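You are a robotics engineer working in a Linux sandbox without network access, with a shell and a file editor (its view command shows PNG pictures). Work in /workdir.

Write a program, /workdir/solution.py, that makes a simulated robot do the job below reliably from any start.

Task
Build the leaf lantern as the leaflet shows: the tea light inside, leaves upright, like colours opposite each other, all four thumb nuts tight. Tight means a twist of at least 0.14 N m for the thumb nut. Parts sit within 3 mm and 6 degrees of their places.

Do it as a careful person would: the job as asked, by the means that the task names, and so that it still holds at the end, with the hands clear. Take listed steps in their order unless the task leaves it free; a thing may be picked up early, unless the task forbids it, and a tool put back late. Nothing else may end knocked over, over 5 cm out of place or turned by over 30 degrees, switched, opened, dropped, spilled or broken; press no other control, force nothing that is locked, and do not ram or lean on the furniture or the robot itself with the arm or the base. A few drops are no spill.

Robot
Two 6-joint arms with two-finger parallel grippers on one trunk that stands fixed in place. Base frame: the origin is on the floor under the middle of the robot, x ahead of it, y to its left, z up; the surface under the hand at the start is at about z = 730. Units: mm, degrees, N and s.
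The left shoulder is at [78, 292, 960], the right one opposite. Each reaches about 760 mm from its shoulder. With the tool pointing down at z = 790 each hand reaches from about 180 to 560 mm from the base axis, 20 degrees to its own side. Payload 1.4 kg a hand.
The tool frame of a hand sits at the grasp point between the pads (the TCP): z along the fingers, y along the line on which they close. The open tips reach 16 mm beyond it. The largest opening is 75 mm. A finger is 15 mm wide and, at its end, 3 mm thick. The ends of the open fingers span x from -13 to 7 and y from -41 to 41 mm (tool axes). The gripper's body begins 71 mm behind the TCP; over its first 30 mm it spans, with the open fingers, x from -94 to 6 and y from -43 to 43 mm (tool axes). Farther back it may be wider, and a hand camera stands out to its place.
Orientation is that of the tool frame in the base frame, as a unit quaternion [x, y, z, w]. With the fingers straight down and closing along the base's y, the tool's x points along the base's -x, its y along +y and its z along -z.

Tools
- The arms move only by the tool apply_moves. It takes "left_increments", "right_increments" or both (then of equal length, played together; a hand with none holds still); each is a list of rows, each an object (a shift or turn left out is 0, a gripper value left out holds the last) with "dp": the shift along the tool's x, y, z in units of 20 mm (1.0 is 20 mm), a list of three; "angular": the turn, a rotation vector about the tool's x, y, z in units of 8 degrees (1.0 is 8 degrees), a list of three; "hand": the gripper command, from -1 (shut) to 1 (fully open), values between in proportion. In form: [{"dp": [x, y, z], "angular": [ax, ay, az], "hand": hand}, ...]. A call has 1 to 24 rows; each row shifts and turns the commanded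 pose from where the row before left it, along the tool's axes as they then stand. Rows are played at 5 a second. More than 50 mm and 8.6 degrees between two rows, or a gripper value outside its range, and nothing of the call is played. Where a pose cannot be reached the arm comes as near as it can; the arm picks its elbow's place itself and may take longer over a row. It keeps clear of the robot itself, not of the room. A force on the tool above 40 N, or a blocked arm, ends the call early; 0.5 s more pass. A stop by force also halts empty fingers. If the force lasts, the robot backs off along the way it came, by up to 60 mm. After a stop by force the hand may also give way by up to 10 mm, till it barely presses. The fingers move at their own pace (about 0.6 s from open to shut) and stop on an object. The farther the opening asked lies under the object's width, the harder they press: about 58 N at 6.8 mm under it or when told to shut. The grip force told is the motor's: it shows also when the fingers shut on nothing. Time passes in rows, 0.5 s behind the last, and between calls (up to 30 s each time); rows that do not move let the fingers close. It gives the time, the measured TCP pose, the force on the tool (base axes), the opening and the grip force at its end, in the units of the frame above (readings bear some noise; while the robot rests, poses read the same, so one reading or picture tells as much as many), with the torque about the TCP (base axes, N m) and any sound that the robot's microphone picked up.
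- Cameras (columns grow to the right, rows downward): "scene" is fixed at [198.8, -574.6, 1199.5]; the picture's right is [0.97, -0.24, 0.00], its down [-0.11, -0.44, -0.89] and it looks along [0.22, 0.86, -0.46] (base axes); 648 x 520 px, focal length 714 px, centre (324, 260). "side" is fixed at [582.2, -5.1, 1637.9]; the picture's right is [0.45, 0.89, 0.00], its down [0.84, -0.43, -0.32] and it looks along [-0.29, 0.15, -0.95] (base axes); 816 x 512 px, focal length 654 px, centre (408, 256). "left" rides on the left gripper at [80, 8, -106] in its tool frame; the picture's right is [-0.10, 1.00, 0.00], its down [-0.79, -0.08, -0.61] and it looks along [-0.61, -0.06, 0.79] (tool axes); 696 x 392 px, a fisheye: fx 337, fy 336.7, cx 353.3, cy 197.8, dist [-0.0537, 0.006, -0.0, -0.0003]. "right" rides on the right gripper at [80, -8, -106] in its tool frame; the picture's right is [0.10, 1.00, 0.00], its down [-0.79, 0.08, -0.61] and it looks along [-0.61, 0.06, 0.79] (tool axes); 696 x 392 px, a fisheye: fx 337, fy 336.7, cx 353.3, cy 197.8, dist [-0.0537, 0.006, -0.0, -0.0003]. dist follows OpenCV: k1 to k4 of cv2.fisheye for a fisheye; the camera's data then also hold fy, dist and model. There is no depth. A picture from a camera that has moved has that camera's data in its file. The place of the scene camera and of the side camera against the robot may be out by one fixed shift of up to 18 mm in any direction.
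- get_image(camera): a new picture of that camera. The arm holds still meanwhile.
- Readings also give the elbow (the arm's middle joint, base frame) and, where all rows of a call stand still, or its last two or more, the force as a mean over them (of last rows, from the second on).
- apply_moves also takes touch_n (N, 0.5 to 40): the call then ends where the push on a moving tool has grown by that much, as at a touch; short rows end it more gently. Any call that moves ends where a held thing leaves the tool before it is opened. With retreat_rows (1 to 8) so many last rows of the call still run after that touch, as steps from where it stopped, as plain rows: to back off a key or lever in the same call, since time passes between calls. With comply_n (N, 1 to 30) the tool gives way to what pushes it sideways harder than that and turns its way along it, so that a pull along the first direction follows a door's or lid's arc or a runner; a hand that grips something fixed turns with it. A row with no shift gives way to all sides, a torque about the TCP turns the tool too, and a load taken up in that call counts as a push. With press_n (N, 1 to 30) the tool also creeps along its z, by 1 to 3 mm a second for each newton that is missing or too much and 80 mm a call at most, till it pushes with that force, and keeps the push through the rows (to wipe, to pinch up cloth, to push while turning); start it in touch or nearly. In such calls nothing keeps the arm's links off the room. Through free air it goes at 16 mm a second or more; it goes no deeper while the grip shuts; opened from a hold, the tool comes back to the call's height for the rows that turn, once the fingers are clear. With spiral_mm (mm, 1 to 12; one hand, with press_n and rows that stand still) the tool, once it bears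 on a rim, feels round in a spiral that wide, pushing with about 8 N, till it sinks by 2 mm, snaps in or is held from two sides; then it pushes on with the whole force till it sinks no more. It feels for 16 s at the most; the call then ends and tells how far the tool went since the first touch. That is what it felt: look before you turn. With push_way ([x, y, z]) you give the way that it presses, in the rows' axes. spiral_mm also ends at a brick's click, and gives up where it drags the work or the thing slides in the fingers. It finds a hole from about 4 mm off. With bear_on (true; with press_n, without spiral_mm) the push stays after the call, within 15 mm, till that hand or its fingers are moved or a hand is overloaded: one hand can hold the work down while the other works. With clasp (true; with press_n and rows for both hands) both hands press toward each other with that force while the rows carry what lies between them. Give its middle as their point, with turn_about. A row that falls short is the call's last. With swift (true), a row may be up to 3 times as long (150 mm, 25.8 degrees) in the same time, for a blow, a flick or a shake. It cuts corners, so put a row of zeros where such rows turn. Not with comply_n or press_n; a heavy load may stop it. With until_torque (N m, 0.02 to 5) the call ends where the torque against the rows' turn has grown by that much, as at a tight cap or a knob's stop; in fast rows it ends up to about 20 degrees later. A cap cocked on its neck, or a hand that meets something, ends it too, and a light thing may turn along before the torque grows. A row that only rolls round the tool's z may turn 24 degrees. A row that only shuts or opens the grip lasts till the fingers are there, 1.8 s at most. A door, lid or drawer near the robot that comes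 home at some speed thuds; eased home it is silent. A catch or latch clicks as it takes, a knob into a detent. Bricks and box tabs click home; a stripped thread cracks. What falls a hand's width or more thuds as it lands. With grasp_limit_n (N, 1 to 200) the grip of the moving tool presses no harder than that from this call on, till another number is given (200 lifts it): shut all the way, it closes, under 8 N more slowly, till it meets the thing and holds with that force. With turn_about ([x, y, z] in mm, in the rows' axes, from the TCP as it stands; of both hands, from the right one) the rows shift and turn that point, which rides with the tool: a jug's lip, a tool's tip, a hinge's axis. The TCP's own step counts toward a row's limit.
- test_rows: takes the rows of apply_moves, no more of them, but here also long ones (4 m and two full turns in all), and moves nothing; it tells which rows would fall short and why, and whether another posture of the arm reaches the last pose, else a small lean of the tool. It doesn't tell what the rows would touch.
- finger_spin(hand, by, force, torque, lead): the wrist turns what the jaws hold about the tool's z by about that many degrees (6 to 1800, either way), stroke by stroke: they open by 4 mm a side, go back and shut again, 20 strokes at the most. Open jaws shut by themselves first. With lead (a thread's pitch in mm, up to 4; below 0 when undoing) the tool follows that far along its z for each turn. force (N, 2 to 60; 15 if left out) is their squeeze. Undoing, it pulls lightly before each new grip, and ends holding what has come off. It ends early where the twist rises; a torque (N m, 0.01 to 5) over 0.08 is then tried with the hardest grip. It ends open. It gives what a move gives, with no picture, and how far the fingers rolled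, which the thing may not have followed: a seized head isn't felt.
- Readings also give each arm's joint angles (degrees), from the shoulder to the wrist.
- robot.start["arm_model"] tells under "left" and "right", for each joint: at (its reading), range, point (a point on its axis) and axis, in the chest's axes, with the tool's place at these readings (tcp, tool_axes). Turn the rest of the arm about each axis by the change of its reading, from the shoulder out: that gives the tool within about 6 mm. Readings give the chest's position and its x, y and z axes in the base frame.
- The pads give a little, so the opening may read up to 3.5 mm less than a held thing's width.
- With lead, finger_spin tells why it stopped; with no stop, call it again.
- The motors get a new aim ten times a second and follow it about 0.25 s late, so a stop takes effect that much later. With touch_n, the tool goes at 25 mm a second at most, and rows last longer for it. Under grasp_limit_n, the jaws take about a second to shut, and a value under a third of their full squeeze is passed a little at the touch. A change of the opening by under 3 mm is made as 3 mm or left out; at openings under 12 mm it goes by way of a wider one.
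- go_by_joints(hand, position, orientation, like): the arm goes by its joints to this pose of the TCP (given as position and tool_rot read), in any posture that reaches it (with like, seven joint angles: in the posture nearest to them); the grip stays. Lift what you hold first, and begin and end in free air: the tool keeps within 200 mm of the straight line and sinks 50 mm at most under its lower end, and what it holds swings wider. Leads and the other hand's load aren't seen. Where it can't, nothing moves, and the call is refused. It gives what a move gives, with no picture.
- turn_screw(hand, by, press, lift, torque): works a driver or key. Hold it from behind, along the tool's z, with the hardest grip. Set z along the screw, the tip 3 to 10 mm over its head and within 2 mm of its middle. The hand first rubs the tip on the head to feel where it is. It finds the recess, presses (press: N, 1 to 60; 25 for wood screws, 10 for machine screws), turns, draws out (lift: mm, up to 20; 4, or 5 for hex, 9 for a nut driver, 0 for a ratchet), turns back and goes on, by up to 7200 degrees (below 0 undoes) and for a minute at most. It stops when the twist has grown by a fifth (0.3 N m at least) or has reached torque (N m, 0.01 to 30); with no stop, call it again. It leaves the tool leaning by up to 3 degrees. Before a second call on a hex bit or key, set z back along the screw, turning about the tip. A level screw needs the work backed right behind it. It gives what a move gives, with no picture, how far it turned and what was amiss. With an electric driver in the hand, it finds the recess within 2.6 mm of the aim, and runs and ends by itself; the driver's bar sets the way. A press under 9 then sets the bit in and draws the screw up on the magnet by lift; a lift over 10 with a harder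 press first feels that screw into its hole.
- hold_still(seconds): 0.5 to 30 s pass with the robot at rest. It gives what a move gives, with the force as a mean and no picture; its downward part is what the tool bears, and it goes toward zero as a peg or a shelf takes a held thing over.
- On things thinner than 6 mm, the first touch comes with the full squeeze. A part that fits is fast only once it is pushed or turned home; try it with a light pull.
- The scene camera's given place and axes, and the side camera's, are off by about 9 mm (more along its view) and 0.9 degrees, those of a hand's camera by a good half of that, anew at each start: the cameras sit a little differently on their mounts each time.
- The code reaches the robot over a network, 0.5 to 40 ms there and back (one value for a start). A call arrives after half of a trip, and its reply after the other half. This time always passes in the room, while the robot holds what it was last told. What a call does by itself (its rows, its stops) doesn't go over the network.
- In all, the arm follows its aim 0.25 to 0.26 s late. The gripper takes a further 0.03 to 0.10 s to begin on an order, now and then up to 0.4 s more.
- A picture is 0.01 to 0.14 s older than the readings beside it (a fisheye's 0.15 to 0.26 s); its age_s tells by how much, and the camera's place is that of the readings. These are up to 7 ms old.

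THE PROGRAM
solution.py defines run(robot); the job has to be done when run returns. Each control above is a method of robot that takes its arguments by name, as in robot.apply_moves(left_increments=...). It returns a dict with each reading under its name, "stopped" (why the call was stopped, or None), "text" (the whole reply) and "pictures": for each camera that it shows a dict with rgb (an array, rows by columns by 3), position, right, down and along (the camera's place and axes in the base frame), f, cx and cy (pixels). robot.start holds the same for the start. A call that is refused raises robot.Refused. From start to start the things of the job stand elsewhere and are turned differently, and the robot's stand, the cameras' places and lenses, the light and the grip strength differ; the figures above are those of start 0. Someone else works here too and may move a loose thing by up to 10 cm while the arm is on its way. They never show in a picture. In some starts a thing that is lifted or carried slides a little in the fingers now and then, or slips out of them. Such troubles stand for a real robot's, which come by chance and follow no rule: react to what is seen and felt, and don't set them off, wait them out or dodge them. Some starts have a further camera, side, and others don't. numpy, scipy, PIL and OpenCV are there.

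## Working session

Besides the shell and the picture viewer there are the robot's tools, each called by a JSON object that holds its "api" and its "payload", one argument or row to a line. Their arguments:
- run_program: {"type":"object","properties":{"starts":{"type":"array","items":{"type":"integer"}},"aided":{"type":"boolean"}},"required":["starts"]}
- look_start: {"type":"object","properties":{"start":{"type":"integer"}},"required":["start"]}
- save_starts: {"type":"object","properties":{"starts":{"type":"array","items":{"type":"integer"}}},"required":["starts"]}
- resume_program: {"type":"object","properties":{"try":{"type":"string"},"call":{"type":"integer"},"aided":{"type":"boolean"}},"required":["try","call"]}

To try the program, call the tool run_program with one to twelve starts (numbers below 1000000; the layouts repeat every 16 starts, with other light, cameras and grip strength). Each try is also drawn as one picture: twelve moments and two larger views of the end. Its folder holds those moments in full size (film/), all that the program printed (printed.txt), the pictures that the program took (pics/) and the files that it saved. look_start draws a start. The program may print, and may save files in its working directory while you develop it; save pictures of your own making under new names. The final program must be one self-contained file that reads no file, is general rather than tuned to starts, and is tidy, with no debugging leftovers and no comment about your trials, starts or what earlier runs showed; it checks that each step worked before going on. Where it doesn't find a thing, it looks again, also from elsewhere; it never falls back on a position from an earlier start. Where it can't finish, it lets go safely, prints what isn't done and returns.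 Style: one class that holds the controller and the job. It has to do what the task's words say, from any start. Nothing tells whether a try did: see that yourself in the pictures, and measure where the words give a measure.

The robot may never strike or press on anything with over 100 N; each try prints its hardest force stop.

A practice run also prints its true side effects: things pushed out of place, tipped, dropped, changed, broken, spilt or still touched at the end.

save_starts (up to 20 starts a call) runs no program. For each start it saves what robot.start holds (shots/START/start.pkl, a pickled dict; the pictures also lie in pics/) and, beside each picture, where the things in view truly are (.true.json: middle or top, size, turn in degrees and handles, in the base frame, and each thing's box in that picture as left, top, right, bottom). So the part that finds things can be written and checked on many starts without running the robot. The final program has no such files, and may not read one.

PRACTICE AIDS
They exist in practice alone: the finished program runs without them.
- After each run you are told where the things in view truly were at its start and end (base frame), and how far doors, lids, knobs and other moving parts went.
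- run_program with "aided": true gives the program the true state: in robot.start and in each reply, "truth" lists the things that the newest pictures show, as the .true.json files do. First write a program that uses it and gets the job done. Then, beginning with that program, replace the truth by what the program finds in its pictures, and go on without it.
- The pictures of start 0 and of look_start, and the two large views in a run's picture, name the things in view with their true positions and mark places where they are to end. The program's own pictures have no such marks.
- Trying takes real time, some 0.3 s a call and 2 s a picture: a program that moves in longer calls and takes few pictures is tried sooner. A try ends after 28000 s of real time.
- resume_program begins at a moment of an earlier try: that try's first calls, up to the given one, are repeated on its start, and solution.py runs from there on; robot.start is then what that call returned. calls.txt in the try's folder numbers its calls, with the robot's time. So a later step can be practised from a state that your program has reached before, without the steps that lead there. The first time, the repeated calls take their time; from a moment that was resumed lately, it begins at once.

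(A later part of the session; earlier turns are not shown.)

{"api": "run_program", "payload": {
  "starts": [12,47,43,21,60,63,59,53]
}}

```text
start 12: the program ran to its end; ended at 139 s after 79 calls; force stops 0; side effects: none; picture: runs/028_start12/film.png
truly, at the start (base frame, mm): battery tea light middle [315.0, -1.0, 752.0], turned -65.0 degrees; grooved post middle [450.0, 287.0, 789.0], turned -90.0 degrees; lantern pane middle [493.0, -263.0, 788.0], turned -90.0 degrees; grooved post middle [450.0, 232.0, 789.0], turned -90.0 degrees; lantern pane middle [583.0, -263.0, 788.0], turned -90.0 degrees; grooved post middle [450.0, 177.0, 789.0], turned -90.0 degrees; lantern pane middle [628.0, -263.0, 788.0], turned -90.0 degrees; grooved post middle [450.0, 122.0, 789.0], turned -90.0 degrees; lantern pane middle [538.0, -263.0, 788.0], turned -90.0 degrees; lantern roof middle [633.0, 274.0, 749.0], turned 91.0 degrees; lantern dome middle [370.0, -250.0, 757.0], turned 64.0 degrees; thumb nut middle [397.0, -30.0, 746.0], turned -91.0 degrees; thumb nut middle [437.0, 9.0, 746.0], turned -136.0 degrees; thumb nut middle [455.0, 52.0, 747.0], turned -15.0 degrees; thumb nut middle [470.0, -133.0, 746.0], turned 7.0 degrees; leaf pane middle [496.0, 458.0, 739.0], turned 0.0 degrees
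truly, at the end (base frame, mm): battery tea light middle [311.0, -1.0, 752.0], turned -66.0 degrees; grooved post middle [451.0, 286.0, 789.0], turned -90.0 degrees; lantern pane middle [494.0, -264.0, 788.0], turned -90.0 degrees; grooved post middle [440.0, 231.0, 790.0], turned -90.0 degrees; lantern pane middle [443.0, -282.0, 753.0], turned -90.0 degrees; grooved post middle [440.0, 176.0, 790.0], turned -90.0 degrees; lantern pane middle [367.0, -177.0, 751.0], turned -44.0 degrees; grooved post middle [442.0, 121.0, 790.0], turned -90.0 degrees; lantern pane middle [539.0, -264.0, 788.0], turned -90.0 degrees; lantern roof middle [629.0, 273.0, 749.0], turned 91.0 degrees; lantern dome middle [367.0, -250.0, 757.0], turned 64.0 degrees; thumb nut middle [395.0, -30.0, 746.0], turned -91.0 degrees; thumb nut middle [435.0, 8.0, 746.0], turned -137.0 degrees; thumb nut middle [454.0, 51.0, 747.0], turned -15.0 degrees; thumb nut middle [467.0, -134.0, 746.0], turned 7.0 degrees; lantern work board middle [498.0, -29.0, 745.0], turned -90.0 degrees
survey 32; pane3 roll 19 w 3.2 sup 0.57 [-2.  0.  0. -0. 13. -1.] sup 0.75; pane2 roll 9 w 2.2 sup 0.67 [ 1. -0.  0.  0.  0.  0.] sup 0.87; dropped 61; looked 79; 185 s real, 34 cpu

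start 47: the program ran to its end; ended at 143 s after 79 calls; force stops 0; side effects: none; picture: runs/028_start47/film.png
truly, at the start (base frame, mm): battery tea light middle [335.0, -114.0, 755.0], turned 34.0 degrees; grooved post middle [450.0, 287.0, 789.0], turned -90.0 degrees; lantern pane middle [494.0, -263.0, 788.0], turned -90.0 degrees; grooved post middle [450.0, 232.0, 789.0], turned -90.0 degrees; lantern pane middle [584.0, -263.0, 788.0], turned -90.0 degrees; grooved post middle [450.0, 177.0, 789.0], turned -90.0 degrees; lantern pane middle [629.0, -263.0, 788.0], turned -90.0 degrees; grooved post middle [450.0, 122.0, 789.0], turned -90.0 degrees; lantern pane middle [539.0, -263.0, 788.0], turned -90.0 degrees; lantern roof middle [553.0, 216.0, 749.0], turned -4.0 degrees; lantern dome middle [340.0, -202.0, 757.0], turned 87.0 degrees; thumb nut middle [447.0, 53.0, 746.0], turned 48.0 degrees; thumb nut middle [504.0, 79.0, 746.0], turned -101.0 degrees; thumb nut middle [401.0, -27.0, 746.0], turned 118.0 degrees; thumb nut middle [456.0, -47.0, 747.0], turned -17.0 degrees; leaf pane middle [496.0, 458.0, 739.0], turned 0.0 degrees
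truly, at the end (base frame, mm): battery tea light middle [329.0, -109.0, 755.0], turned 36.0 degrees; grooved post middle [450.0, 286.0, 789.0], turned -91.0 degrees; lantern pane middle [491.0, -265.0, 788.0], turned -91.0 degrees; grooved post middle [449.0, 231.0, 789.0], turned -91.0 degrees; lantern pane middle [347.0, -232.0, 770.0], turned -144.0 degrees; grooved post middle [448.0, 176.0, 789.0], turned -91.0 degrees; lantern pane middle [366.0, -169.0, 762.0], turned 180.0 degrees; grooved post middle [448.0, 121.0, 789.0], turned -91.0 degrees; lantern pane middle [536.0, -265.0, 788.0], turned -91.0 degrees; lantern roof middle [551.0, 214.0, 749.0], turned -4.0 degrees; lantern dome middle [334.0, -202.0, 757.0], turned 87.0 degrees; thumb nut middle [444.0, 52.0, 746.0], turned 47.0 degrees; thumb nut middle [501.0, 77.0, 746.0], turned -102.0 degrees; thumb nut middle [397.0, -28.0, 746.0], turned 117.0 degrees; thumb nut middle [452.0, -48.0, 747.0], turned -17.0 degrees; lantern work board middle [496.0, -30.0, 745.0], turned -91.0 degrees
survey 32; pane3 roll -17 w 2.8 sup 0.76 [-1. -0. -8.  3. -6.  1.] sup 0.85; pane2 roll -7 w 2.2 sup 0.79 [ 1.  1.  1.  2.  8. -0.] sup 0.69; dropped 61; looked 79; 185 s real, 36 cpu

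start 43: the program ran to its end; ended at 86 s after 48 calls; force stops 0; side effects: lantern pane2 is still touched; picture: runs/028_start43/film.png
truly, at the start (base frame, mm): battery tea light middle [338.0, -103.0, 755.0], turned -75.0 degrees; grooved post middle [450.0, 237.0, 789.0], turned -90.0 degrees; lantern pane middle [493.0, -313.0, 788.0], turned -90.0 degrees; grooved post middle [450.0, 182.0, 789.0], turned -90.0 degrees; lantern pane middle [583.0, -313.0, 788.0], turned -90.0 degrees; grooved post middle [450.0, 127.0, 789.0], turned -90.0 degrees; lantern pane middle [628.0, -313.0, 788.0], turned -90.0 degrees; grooved post middle [450.0, 72.0, 789.0], turned -90.0 degrees; lantern pane middle [538.0, -313.0, 788.0], turned -90.0 degrees; lantern roof middle [589.0, 133.0, 749.0], turned 79.0 degrees; lantern dome middle [368.0, -420.0, 757.0], turned 42.0 degrees; thumb nut middle [535.0, 22.0, 747.0], turned 38.0 degrees; thumb nut middle [446.0, -28.0, 746.0], turned 57.0 degrees; thumb nut middle [491.0, -189.0, 746.0], turned 121.0 degrees; thumb nut middle [437.0, -128.0, 746.0], turned -28.0 degrees; leaf pane middle [496.0, 408.0, 739.0], turned 0.0 degrees
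truly, at the end (base frame, mm): battery tea light middle [297.0, -57.0, 758.0], turned -72.0 degrees; grooved post middle [391.0, 287.0, 824.0], turned -89.0 degrees; lantern pane middle [451.0, -262.0, 844.0], turned -89.0 degrees; grooved post middle [392.0, 232.0, 824.0], turned -89.0 degrees; lantern pane middle [536.0, -260.0, 872.0], turned -89.0 degrees; grooved post middle [393.0, 177.0, 825.0], turned -89.0 degrees; lantern pane middle [577.0, -249.0, 900.0], turned -90.0 degrees; grooved post middle [394.0, 122.0, 825.0], turned -89.0 degrees; lantern pane middle [493.0, -261.0, 858.0], turned -89.0 degrees; lantern roof middle [536.0, 187.0, 830.0], turned 81.0 degrees; lantern dome middle [343.0, -371.0, 776.0], turned 44.0 degrees; thumb nut middle [494.0, 73.0, 813.0], turned 37.0 degrees; thumb nut middle [406.0, 22.0, 784.0], turned 60.0 degrees; thumb nut middle [458.0, -138.0, 802.0], turned 121.0 degrees; thumb nut middle [403.0, -78.0, 783.0], turned -28.0 degrees; lantern base middle [497.0, -26.0, 874.0], turned -89.0 degrees
survey 32; pane3 roll 17 w 2.6 sup 0.70 [ 1. -0. -2. -3.  0. -0.] TROUBLE the right hand did not get there: stopped in row 18 (right hand): the arm was blocked; the commanded pose is now the measured one; pane2 roll 7 TROUBLE the right hand finds no free way; dropped 48; looked 48; 143 s real, 32 cpu

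start 21: the program ran to its end; ended at 129 s after 78 calls; force stops 0; side effects: none; picture: runs/028_start21/film.png
truly, at the start (base frame, mm): battery tea light middle [331.0, -211.0, 755.0], turned -70.0 degrees; grooved post middle [450.0, 337.0, 789.0], turned -90.0 degrees; lantern pane middle [494.0, -213.0, 788.0], turned -90.0 degrees; grooved post middle [450.0, 282.0, 789.0], turned -90.0 degrees; lantern pane middle [584.0, -213.0, 788.0], turned -90.0 degrees; grooved post middle [450.0, 227.0, 789.0], turned -90.0 degrees; lantern pane middle [629.0, -213.0, 788.0], turned -90.0 degrees; grooved post middle [450.0, 172.0, 789.0], turned -90.0 degrees; lantern pane middle [539.0, -213.0, 788.0], turned -90.0 degrees; lantern roof middle [607.0, 341.0, 749.0], turned 136.0 degrees; lantern dome middle [332.0, -73.0, 757.0], turned 172.0 degrees; thumb nut middle [469.0, 130.0, 746.0], turned -121.0 degrees; thumb nut middle [470.0, -74.0, 747.0], turned -29.0 degrees; thumb nut middle [396.0, 47.0, 746.0], turned 113.0 degrees; thumb nut middle [441.0, 76.0, 746.0], turned -83.0 degrees; leaf pane middle [496.0, 508.0, 739.0], turned 0.0 degrees
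truly, at the end (base frame, mm): battery tea light middle [311.0, -211.0, 755.0], turned -72.0 degrees; grooved post middle [448.0, 333.0, 789.0], turned -92.0 degrees; lantern pane middle [474.0, -218.0, 788.0], turned -92.0 degrees; grooved post middle [446.0, 278.0, 789.0], turned -92.0 degrees; lantern pane middle [392.0, -216.0, 740.0], turned 174.0 degrees; grooved post middle [445.0, 223.0, 789.0], turned -92.0 degrees; lantern pane middle [645.0, -220.0, 753.0], turned -92.0 degrees; grooved post middle [443.0, 168.0, 789.0], turned -92.0 degrees; lantern pane middle [519.0, -219.0, 788.0], turned -92.0 degrees; lantern roof middle [605.0, 332.0, 749.0], turned 134.0 degrees; lantern dome middle [317.0, -73.0, 757.0], turned 170.0 degrees; thumb nut middle [460.0, 126.0, 746.0], turned -123.0 degrees; thumb nut middle [455.0, -78.0, 747.0], turned -31.0 degrees; thumb nut middle [385.0, 45.0, 746.0], turned 111.0 degrees; thumb nut middle [431.0, 73.0, 746.0], turned -85.0 degrees; leaf pane middle [496.0, 508.0, 739.0], turned 0.0 degrees
survey 32; pane3 roll -19 TROUBLE the pane slipped out of the fingers; pane2 roll -9 w 2.0 sup 0.94 [ 0.  0. -1.  0.  0.  0.] sup 0.91; dropped 61; looked 78; 178 s real, 34 cpu

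start 60: the program ran to its end; ended at 121 s after 65 calls; force stops 0; side effects: lantern pane2 on the floor; picture: runs/028_start60/film.png
truly, at the start (base frame, mm): battery tea light middle [315.0, -1.0, 752.0], turned -65.0 degrees; grooved post middle [450.0, 287.0, 789.0], turned -90.0 degrees; lantern pane middle [494.0, -263.0, 788.0], turned -90.0 degrees; grooved post middle [450.0, 232.0, 789.0], turned -90.0 degrees; lantern pane middle [584.0, -263.0, 788.0], turned -90.0 degrees; grooved post middle [450.0, 177.0, 789.0], turned -90.0 degrees; lantern pane middle [629.0, -263.0, 788.0], turned -90.0 degrees; grooved post middle [450.0, 122.0, 789.0], turned -90.0 degrees; lantern pane middle [539.0, -263.0, 788.0], turned -90.0 degrees; lantern roof middle [633.0, 274.0, 749.0], turned 92.0 degrees; lantern dome middle [370.0, -250.0, 757.0], turned 64.0 degrees; thumb nut middle [397.0, -30.0, 746.0], turned -91.0 degrees; thumb nut middle [437.0, 9.0, 746.0], turned -136.0 degrees; thumb nut middle [455.0, 52.0, 747.0], turned -15.0 degrees; thumb nut middle [470.0, -133.0, 746.0], turned 7.0 degrees; leaf pane middle [496.0, 458.0, 739.0], turned 0.0 degrees
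truly, at the end (base frame, mm): battery tea light middle [314.0, -1.0, 752.0], turned -65.0 degrees; grooved post middle [459.0, 288.0, 790.0], turned -90.0 degrees; lantern pane middle [499.0, -262.0, 788.0], turned -90.0 degrees; grooved post middle [460.0, 233.0, 790.0], turned -90.0 degrees; lantern pane middle [592.0, -261.0, 788.0], turned -90.0 degrees; grooved post middle [460.0, 178.0, 790.0], turned -90.0 degrees; lantern pane middle [219.0, -221.0, 1.0], turned -159.0 degrees; grooved post middle [461.0, 123.0, 790.0], turned -90.0 degrees; lantern pane middle [547.0, -261.0, 788.0], turned -90.0 degrees; lantern roof middle [628.0, 278.0, 749.0], turned 92.0 degrees; lantern dome middle [374.0, -249.0, 757.0], turned 65.0 degrees; thumb nut middle [399.0, -29.0, 746.0], turned -90.0 degrees; thumb nut middle [439.0, 10.0, 746.0], turned -136.0 degrees; thumb nut middle [457.0, 53.0, 747.0], turned -15.0 degrees; thumb nut middle [473.0, -132.0, 746.0], turned 7.0 degrees; leaf pane middle [496.0, 458.0, 739.0], turned 0.0 degrees
survey 32; pane3 roll 19 w 3.1 sup 0.66 [-2. -0. -2. -2.  9. -0.] sup 0.92; pane2 roll 9 TROUBLE the pane is not where it was; dropped 48; looked 65; 174 s real, 35 cpu

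start 63: the program ran to its end; ended at 141 s after 80 calls; force stops 0; side effects: none; picture: runs/028_start63/film.png
truly, at the start (base frame, mm): battery tea light middle [335.0, -114.0, 755.0], turned 34.0 degrees; grooved post middle [450.0, 287.0, 789.0], turned -90.0 degrees; lantern pane middle [494.0, -263.0, 788.0], turned -90.0 degrees; grooved post middle [450.0, 232.0, 789.0], turned -90.0 degrees; lantern pane middle [584.0, -263.0, 788.0], turned -90.0 degrees; grooved post middle [450.0, 177.0, 789.0], turned -90.0 degrees; lantern pane middle [629.0, -263.0, 788.0], turned -90.0 degrees; grooved post middle [450.0, 122.0, 789.0], turned -90.0 degrees; lantern pane middle [539.0, -263.0, 788.0], turned -90.0 degrees; lantern roof middle [553.0, 216.0, 749.0], turned -4.0 degrees; lantern dome middle [340.0, -202.0, 757.0], turned 87.0 degrees; thumb nut middle [447.0, 53.0, 746.0], turned 48.0 degrees; thumb nut middle [504.0, 79.0, 746.0], turned -101.0 degrees; thumb nut middle [401.0, -27.0, 746.0], turned 118.0 degrees; thumb nut middle [456.0, -47.0, 747.0], turned -17.0 degrees; leaf pane middle [496.0, 458.0, 739.0], turned 0.0 degrees
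truly, at the end (base frame, mm): battery tea light middle [331.0, -114.0, 755.0], turned 33.0 degrees; grooved post middle [450.0, 286.0, 789.0], turned -90.0 degrees; lantern pane middle [492.0, -264.0, 788.0], turned -90.0 degrees; grooved post middle [449.0, 231.0, 789.0], turned -90.0 degrees; lantern pane middle [379.0, -257.0, 759.0], turned -120.0 degrees; grooved post middle [449.0, 176.0, 789.0], turned -90.0 degrees; lantern pane middle [366.0, -160.0, 760.0], turned -68.0 degrees; grooved post middle [448.0, 121.0, 789.0], turned -90.0 degrees; lantern pane middle [538.0, -265.0, 788.0], turned -90.0 degrees; lantern roof middle [551.0, 215.0, 749.0], turned -4.0 degrees; lantern dome middle [335.0, -202.0, 757.0], turned 87.0 degrees; thumb nut middle [445.0, 52.0, 746.0], turned 47.0 degrees; thumb nut middle [502.0, 78.0, 746.0], turned -102.0 degrees; thumb nut middle [398.0, -27.0, 746.0], turned 117.0 degrees; thumb nut middle [453.0, -48.0, 747.0], turned -17.0 degrees; lantern work board middle [497.0, -29.0, 745.0], turned -90.0 degrees
survey 32; pane3 roll -17 w 2.8 sup 0.88 [-1.  0. -4.  3.  1. -1.] sup 0.74; pane2 roll -7 w 2.2 sup 0.71 [-0. -0.  1.  0. -0.  0.] sup 0.88; dropped 62; looked 80; 186 s real, 35 cpu

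start 59: the program ran to its end; ended at 145 s after 81 calls; force stops 0; side effects: none; picture: runs/028_start59/film.png
truly, at the start (base frame, mm): battery tea light middle [338.0, -103.0, 755.0], turned -75.0 degrees; grooved post middle [450.0, 237.0, 789.0], turned -90.0 degrees; lantern pane middle [493.0, -313.0, 788.0], turned -90.0 degrees; grooved post middle [450.0, 182.0, 789.0], turned -90.0 degrees; lantern pane middle [583.0, -313.0, 788.0], turned -90.0 degrees; grooved post middle [450.0, 127.0, 789.0], turned -90.0 degrees; lantern pane middle [628.0, -313.0, 788.0], turned -90.0 degrees; grooved post middle [450.0, 72.0, 789.0], turned -90.0 degrees; lantern pane middle [538.0, -313.0, 788.0], turned -90.0 degrees; lantern roof middle [589.0, 133.0, 749.0], turned 79.0 degrees; lantern dome middle [368.0, -420.0, 757.0], turned 42.0 degrees; thumb nut middle [535.0, 22.0, 747.0], turned 38.0 degrees; thumb nut middle [446.0, -28.0, 746.0], turned 57.0 degrees; thumb nut middle [491.0, -189.0, 746.0], turned 121.0 degrees; thumb nut middle [437.0, -128.0, 746.0], turned -28.0 degrees; leaf pane middle [496.0, 408.0, 739.0], turned 0.0 degrees
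truly, at the end (base frame, mm): battery tea light middle [334.0, -103.0, 755.0], turned -76.0 degrees; grooved post middle [450.0, 236.0, 789.0], turned -91.0 degrees; lantern pane middle [492.0, -315.0, 788.0], turned -91.0 degrees; grooved post middle [450.0, 181.0, 789.0], turned -91.0 degrees; lantern pane middle [355.0, -323.0, 740.0], turned 34.0 degrees; grooved post middle [449.0, 126.0, 789.0], turned -91.0 degrees; lantern pane middle [341.0, -198.0, 740.0], turned -56.0 degrees; grooved post middle [448.0, 71.0, 789.0], turned -91.0 degrees; lantern pane middle [537.0, -315.0, 788.0], turned -91.0 degrees; lantern roof middle [586.0, 131.0, 749.0], turned 78.0 degrees; lantern dome middle [361.0, -420.0, 757.0], turned 41.0 degrees; thumb nut middle [532.0, 20.0, 747.0], turned 38.0 degrees; thumb nut middle [443.0, -29.0, 746.0], turned 56.0 degrees; thumb nut middle [486.0, -191.0, 746.0], turned 121.0 degrees; thumb nut middle [433.0, -129.0, 746.0], turned -29.0 degrees; leaf pane middle [496.0, 408.0, 739.0], turned 0.0 degrees
survey 32; pane3 roll 17 w 2.9 sup 0.63 [-1.  0. -1. -1. 11. -1.] sup 0.61; pane2 roll 7 w 2.1 sup 0.91 [-1.  0. -1.  0.  1. -0.] sup 0.89; dropped 63; looked 81; 195 s real, 37 cpu

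start 53: the program ran to its end; ended at 115 s after 62 calls; force stops 0; side effects: none; picture: runs/028_start53/film.png
truly, at the start (base frame, mm): battery tea light middle [331.0, -211.0, 755.0], turned -70.0 degrees; grooved post middle [450.0, 337.0, 789.0], turned -90.0 degrees; lantern pane middle [493.0, -213.0, 788.0], turned -90.0 degrees; grooved post middle [450.0, 282.0, 789.0], turned -90.0 degrees; lantern pane middle [583.0, -213.0, 788.0], turned -90.0 degrees; grooved post middle [450.0, 227.0, 789.0], turned -90.0 degrees; lantern pane middle [628.0, -213.0, 788.0], turned -90.0 degrees; grooved post middle [450.0, 172.0, 789.0], turned -90.0 degrees; lantern pane middle [538.0, -213.0, 788.0], turned -90.0 degrees; lantern roof middle [607.0, 341.0, 749.0], turned 135.0 degrees; lantern dome middle [332.0, -73.0, 757.0], turned 172.0 degrees; thumb nut middle [469.0, 130.0, 746.0], turned -121.0 degrees; thumb nut middle [470.0, -74.0, 747.0], turned -29.0 degrees; thumb nut middle [396.0, 47.0, 746.0], turned 113.0 degrees; thumb nut middle [441.0, 76.0, 746.0], turned -83.0 degrees; leaf pane middle [496.0, 508.0, 739.0], turned 0.0 degrees
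truly, at the end (base frame, mm): battery tea light middle [322.0, -211.0, 755.0], turned -71.0 degrees; grooved post middle [450.0, 335.0, 789.0], turned -91.0 degrees; lantern pane middle [488.0, -216.0, 788.0], turned -91.0 degrees; grooved post middle [449.0, 280.0, 789.0], turned -91.0 degrees; lantern pane middle [578.0, -217.0, 788.0], turned -91.0 degrees; grooved post middle [448.0, 225.0, 789.0], turned -91.0 degrees; lantern pane middle [436.0, -157.0, 752.0], turned -121.0 degrees; grooved post middle [447.0, 170.0, 789.0], turned -91.0 degrees; lantern pane middle [533.0, -216.0, 788.0], turned -91.0 degrees; lantern roof middle [604.0, 337.0, 749.0], turned 134.0 degrees; lantern dome middle [325.0, -73.0, 757.0], turned 171.0 degrees; thumb nut middle [465.0, 128.0, 746.0], turned -122.0 degrees; thumb nut middle [462.0, -76.0, 747.0], turned -30.0 degrees; thumb nut middle [391.0, 46.0, 746.0], turned 112.0 degrees; thumb nut middle [436.0, 74.0, 746.0], turned -84.0 degrees; lantern work board middle [494.0, 19.0, 745.0], turned -91.0 degrees
survey 32; pane3 roll -19 w 3.0 sup 0.81 [-3.  1. -7.  4.  2. -1.] sup 0.82; pane2 roll 0 TROUBLE the right hand did not get there: out of reach; dropped 53; looked 62; 172 s real, 37 cpu
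```

```bash
cd /workdir; wc src/*.py dev/x*.py; ls runs | tail -12
```

```text
   228   1157   8891 src/a_geometry.py
   209   1716  11848 src/b1_kit.py
    61    550   3723 src/b2_arm.py
   255   1686  14533 src/c_class.py
   239   1500  13515 src/d_vision.py
   220   1707  14368 src/e_find.py
    95    490   5183 src/f_survey.py
   190   1564  12729 src/g_plan.py
   249   1554  14224 src/h_handle.py
   117    729   6618 src/i_nuts.py
   116    467   4860 src/j_job.py
     4      3     51 src/z_run.py
    56    143   3258 dev/x1.py
     1      1     31 dev/x10.py
    20     86    953 dev/x11.py
    23     60   1310 dev/x12.py
    19     60   1133 dev/x2.py
     7     25    222 dev/x3.py
    13     31    639 dev/x4.py
    16     65    950 dev/x5.py
    16     51    998 dev/x6.py
    15     43    569 dev/x7.py
     4      4     35 dev/x8.py
    32    108   1789 dev/x9.py
    42    142   2646 dev/xlib.py
  2247  13942 125076 total
027_start42
027_start43
027_start45
027_start47
028_start12
028_start21
028_start43
028_start47
028_start53
028_start59
028_start60
028_start63
```

```bash
cd /workdir; cat src/h_handle.py
```

```text
    # ------------------------------------------------------------------------ taking and putting

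    def stand_by(self, hand, work):
        """Sets the hand to watch the lantern, if there is a place for it clear of the other one's work."""
        goal, self.arms[hand].watching = self.lookout(hand, work), False
        if goal is not None:
            self.travel(hand, goal, 75)
            self.arms[hand].watching = True

    def watch(self, hand, name, reaches=(6, 3, 2), give=1.0):
        """A look at the part and at the lantern. Returns whether the part is seen where it is thought to be."""
        part, base = self.parts[name], self.parts["base"]
        near = length((self.where(name) - self.where("base"))[:2, 3]) < 120
        views = [self.snap(other) for other in ([hand, OTHER[hand]] if near and self.arms[OTHER[hand]].watching else [hand])]
        names = list(dict.fromkeys([name, *self.family("base")]))
        before = part.local
        self.study(views, names, reaches, {name: give * np.array(part.slack)})
        share, marks = self.agreement("base")
        if share < 0.6 and marks > 60 and not base.parent:
            guesses = [nudged(base.local, [*shift, 0, 0, yaw]) for yaw in (0, -6, 6) for shift in [(0, 0, 0), *(7 * circle(4))]]
            found = self.candidates([self.freeze(copy(view)) for view in views], self.lantern_stance(), base.local[:3, 3], 120, 120)
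            guesses += [upright([*frame[:2, 3], base.local[2, 3]], yaw_of(base.local) + wrap(yaw_of(frame) - yaw_of(base.local), 90))
                        for _, frame in found[:4]]
            self.regain(views, "base", guesses)
            self.study(views, names)
        if not part.parent and name != "base" and self.agreement(name)[0] < 0.6:
            if self.regain(views, name, [shifted(before, shift) for shift in [0, *(3 * circle(6)), *(7 * circle(8))]]):
                part.rest = None
            self.study(views, names)
        if part.parent in HANDS and self.agreement(name)[0] < 0.6:
            down = inverse(self.where(hand))[:3, :3] @ -Z
            self.regain(views, name, [pose(PAD + drop * down, turn(angle * Y)) @ pose(-PAD) @ part.local
                                      for drop in (0, 4, 8, 13) for angle in (0, -7, 7, -15, 15)])
            self.study(views, names)
        return self.agreement(name)[0] > 0.45

    def lantern_stance(self):
        return KINDS["lantern" if "roof" in self.family("base") else "base"].stance

    def steer(self, hand, goal, within=0.7):
        """Short moves until the readings put the hand at the goal. Returns whether any was needed."""
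        for count in range(4):
            error = twist_between(goal, self.where(hand))
            if length(error[:3] * np.sqrt(1 - 0.9 * goal[2, :3] ** 2)) < within and length(error[3:]) < 1.2 * within:
                break
            self.correct(hand, goal, 0.8 if length(error) < 4 else 1.0)
            lead = length((self.arms[hand].aim - self.reading(hand))[:2, 3])
            if self.reply[hand + "_force"][2] > 8 or lead > (25 if self.arms[hand].load == "base" else 14):
                self.bar(hand, goal, "is held up by something")
        return count > 0

    def close_on(self, hand, name, squeeze=FULL_SQUEEZE):
        kind = self.parts[name].kind
        self.arms[hand].release = kind.release
        self.set_opening(hand, 0, grasp_limit_n=squeeze)
        if not -min(3, 0.6 * kind.width) < self.width(hand) - kind.width < (4.5 if squeeze == FULL_SQUEEZE else 7):
            self.lose(name, "was not between the fingers")

    def reach_for(self, hand, name, grip):
        """Brings the open fingers round the part by sight."""
        kind = self.parts[name].kind
        self.make_room(hand, [self.where(name) @ grip])
        self.travel(hand, shifted(self.where(name) @ grip, kind.rise * Z), kind.opening)
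        for share, give, reaches in ((1, 3, (12, 6, 3, 2)), (0.45, 1, (6, 3, 2))):
            if share < 1:
                self.correct(hand, shifted(self.where(name) @ grip, share * kind.rise * Z))
            if not self.watch(hand, name, reaches, give):
                if self.agreement(name)[1] < 8:
                    self.bar(hand, self.where(name) @ grip, f"does not see the {kind.title}")
                self.lose(name, "is not where it was")
        self.correct(hand, self.where(name) @ grip, pace=12)
        self.watch(hand, name)
        self.steer(hand, self.where(name) @ grip, 1.0)

    def pick(self, hand, name, grip):
        """Grips the part where it is seen, and lifts it.

        A pane that only a slanted hand reaches is held lightly while its slot would jam it, and firmly before it swings free."""
        part, arm = self.parts[name], self.arms[hand]
        if arm.load == name:
            return
        self.reach_for(hand, name, grip)
        self.handled, part.haunts = name, [lying(part.parent, part.local, part.slack, part.rest)]
        askew, taken = abs(grip[2, 1]) > 0.03, inverse(self.where(name)) @ self.where(hand)
        self.close_on(hand, name, 8 if askew else FULL_SQUEEZE)
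        part.rest = None
        if not askew:
            self.watch(hand, name)
            taken = inverse(self.where(name)) @ self.where(hand)
        part.parent, part.local = hand, inverse(centred(taken, name in POSTS + PANES))
        part.slack, arm.load, arm.held_width = IN_GRIP, name, min(self.width(hand), part.kind.width)
        lifted = shifted(arm.aim, part.kind.lift * Z)
        if askew:
            self.run_rows(hand, [shifted(arm.aim, 13 * Z)], pace=7)
            self.run_rows(hand, [], 0, rest=2, grasp_limit_n=FULL_SQUEEZE)
        self.run_rows(hand, [lifted], pace=15, rest=2)
        self.watch(hand, name, give=2)

    def offset(self, name, seat):
        """How far the part is from the seat, along the axes of what bears that."""
        return (self.where(name) - self.seat_pose(seat))[:3, 3] @ self.where(seat.parent)[:3, :3]

    def over(self, name, seat, shift):
        """Pose of the hand that has its part so far from the seat."""
        return self.where(seat.parent) @ shifted(seat.frame, shift) @ inverse(self.parts[name].local)

    def line_up(self, hand, name, seat, shift, within=0.7):
        """Brings the held part there by sight."""
        for attempt in range(4):
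            if not self.steer(hand, self.over(name, seat, shift), within) and attempt:
                break
            self.watch(hand, name)

    def insert(self, hand, name, seat):
        """Lowers the held part into its seat. Returns the seat, turned as the part now sits in it."""
        part = self.parts[name]
        strain, spin = self.best_turn(hand, name, inverse(part.local), seat, self.skylines(name), part.kind.release)
        seat = copy(seat)
        seat.frame = seat.frame @ spin
        part.haunts[1:] = [seated(seat)] if seat.entry else []
        work = [self.over(name, seat, height * Z) for height in (0, seat.hover, seat.hover + 10)]
        above = work[2] if self.reach(hand, work[2:]) > 3 else work[1]
        self.make_room(hand, work)
        self.travel(hand, above)
        if seat.parent and not self.arms[OTHER[hand]].watching:
            self.stand_by(OTHER[hand], work)
            self.travel(hand, above)
        self.watch(hand, name, (10, 6, 3, 2), 2)
        for trial in [(0, 0, 0), (0, 0, 0), *(0.8 * circle(5))]:
            self.line_up(hand, name, seat, trial + (seat.entry + 3) * Z, 0.7 if seat.entry else 2)
            push = self.offset(name, seat)[2] - max(seat.entry - 6, -2)
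            self.run_rows(hand, [shifted(self.arms[hand].aim, -push * Z)], pace=3)
            self.watch(hand, name)
            offset = self.offset(name, seat)
            if offset[2] < max(seat.entry - 3, 1.7) and (length(offset[:2]) < 1.8 or not seat.sweep):
                break
            self.go(hand, self.over(name, seat, (seat.entry + 5) * Z))
        else:
            self.bar(hand, work[0], f"does not get the {part.kind.title} in")
        for height in (80, 45, 18, 6, -2, -2):
            if height < min(seat.entry - 8, self.offset(name, seat)[2] - 3.5):
                self.correct(hand, self.over(name, seat, height * Z), pace=8 if height > 0 else 3)
                self.watch(hand, name)
                if self.offset(name, seat)[2] > height + 8:
                    break
        if self.offset(name, seat)[2] > 1.8:
            self.bar(hand, work[0], f"does not get the {part.kind.title} right down")
        return seat

    def let_go(self, hand, name, seat):
        """Opens the fingers, draws the hand out, and sees where the part has stayed."""
        part, self.arms[hand].load = self.parts[name], None
        self.attach(name, seat.parent)
        if seat.entry:
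            part.slack, part.rest = SEATED, seat.frame
        elif lean_of(part.local) < 30:
            part.slack = TIPPED if name == "base" else FLAT
            part.local = upright([*part.local[:2, 3], 0 if seat.free else seat.frame[2, 3]], yaw_of(part.local))
        self.set_opening(hand, part.kind.release)
        self.back_off(hand)
        if lean_of(part.local) >= 30 or not self.watch(hand, name, (8, 4, 2)):
            self.lose(name, "has not stayed as it was put")

    def back_off(self, hand):
        """Raises the hand until it is clear of everything, or as far as it reaches."""
        here, skyline = self.where(hand), self.skyline(10, floor=28)
        bulk = with_motor(self.bulk(hand, self.width(hand)), self.arms[hand].angles[5])
        for height in range(0, 160, 5):
            if self.headroom(bulk, [shifted(here, height * Z)], skyline) > 10 or self.reach(hand, [shifted(here, (height + 5) * Z)]) < 2:
                break
        if height:
            self.go(hand, shifted(here, height * Z), pace=20)

    def take_fallen(self, name):
        part, plan = self.parts[name], self.plan_righting(name)
        part.local, part.rest, part.slack = plan.frame, plan.frame, PROPPED / 2
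        self.pick(plan.hand, name, plan.grip)
        self.back_off(plan.hand)

    def set_aside(self, name, onward=None):
        """Stands a part on a free spot, from where it is easily taken."""
        plan, spot = self.plan_aside(name, onward)
        if not plan and not self.parts[name].parent:
            self.take_fallen(name)
            plan, spot = self.plan_aside(name, onward)
        if not plan:
            raise self.Trouble(f"there is no place to put the {self.parts[name].kind.title} down")
        self.pick(plan.hand, name, plan.grip)
        self.let_go(plan.hand, name, self.insert(plan.hand, name, spot))

    def fetch(self, names, seat):
        """Takes whichever of these parts goes best to the seat; by way of a free spot where no grip suits both ends."""
        for _ in range(3):
            best = SimpleNamespace(cost=np.inf, hand=None)
            names = [self.handled] if self.handled in names else names
            for name in names:
                best = min(best, self.plan(name, seat, best.cost), key=lambda plan: plan.cost)
            if best.hand:
                work = [shifted(best.goal, share * seat.hover * Z) for share in (0, 0.5, 1)]
                self.stand_by(OTHER[best.hand], work + [shifted(self.where(best.name) @ best.grip, height * Z) for height in (0, 60)])
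                self.pick(best.hand, best.name, best.grip)
                return best.hand, best.name
            self.set_aside(min(names, key=lambda name: self.ease(name, self.where(name), self.skylines(name))), seat)
        raise self.Trouble(f"no hand can take the {self.parts[names[0]].kind.title} to its place")

    def drag_base(self, site):
        """Slides the bare base toward the site by the rod that lags most, until the base has swung too far round behind it."""
        base, target = self.parts["base"], seat(site, hover=30, parent=None)
        way = unit((site - base.local)[:3, 3] * [1, 1, 0])
        costs = np.array([cost - way @ (place(site, tool[:3, 3]) / 3 - place(base.local, tool[:3, 3]) / 4.5) for cost, tool in base.kind.grips])
        lags = [(cost, tool) for cost, (_, tool) in zip(costs - costs.min(), base.kind.grips)]
        plan = self.plan("base", target, grips=lags)
        if not plan.hand:
            raise self.Trouble("no hand can move the base")
        self.make_room(plan.hand, [plan.goal])
        self.reach_for(plan.hand, "base", plan.grip)
        self.close_on(plan.hand, "base")
        base.slack, goal, swung = TIPPED, self.where(plan.hand), abs(yaw_of(base.local) - yaw_of(site))
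        for _ in range(30):
            step = (site - base.local)[:3, 3] * [1, 1, 0]
            if length(step) < 4 or abs(yaw_of(base.local) - yaw_of(site)) > max(9, swung + 3):
                break
            goal, before = shifted(goal, step * min(1, 14 / length(step))), self.where(plan.hand)
            self.correct(plan.hand, goal, pace=8)
            base.local = shifted(base.local, (self.where(plan.hand) - before)[:3, 3] * [1, 1, 0])
            self.watch(plan.hand, "base", (14, 8, 4, 2), 4)
        self.let_go(plan.hand, "base", target)

    def carry_lantern(self, site):
        """Carries the closed lantern by its collar, just clear of the board, to the site."""
        base, target = self.parts["base"], seat(site, hover=30, parent=None)
        plan = self.plan("base", target)
        if not plan.hand:
            raise self.Trouble("no hand can move the lantern")
        self.make_room(plan.hand, [plan.goal])
        self.pick(plan.hand, "base", plan.grip)
        start = upright([*self.where("base")[:2, 3], 0], yaw_of(self.where("base")))
        count = int(length(twist_between(start, site)) / 40) + 1
        for step in range(count):
            frame = shifted(between(start, site, (step + 1) / count), base.kind.lift * Z)
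            self.correct(plan.hand, frame @ inverse(base.local), pace=8, swing=3)
            self.watch(plan.hand, "base")
        self.line_up(plan.hand, "base", target, 4 * Z, 0.9)
        self.put_lantern_down(plan.hand)

    def put_lantern_down(self, hand):
        self.run_rows(hand, [shifted(self.arms[hand].aim, -(self.where("base")[2, 3] + 4) * Z)], pace=3)
        self.let_go(hand, "base", seat(pose(MAT), parent=None))
```

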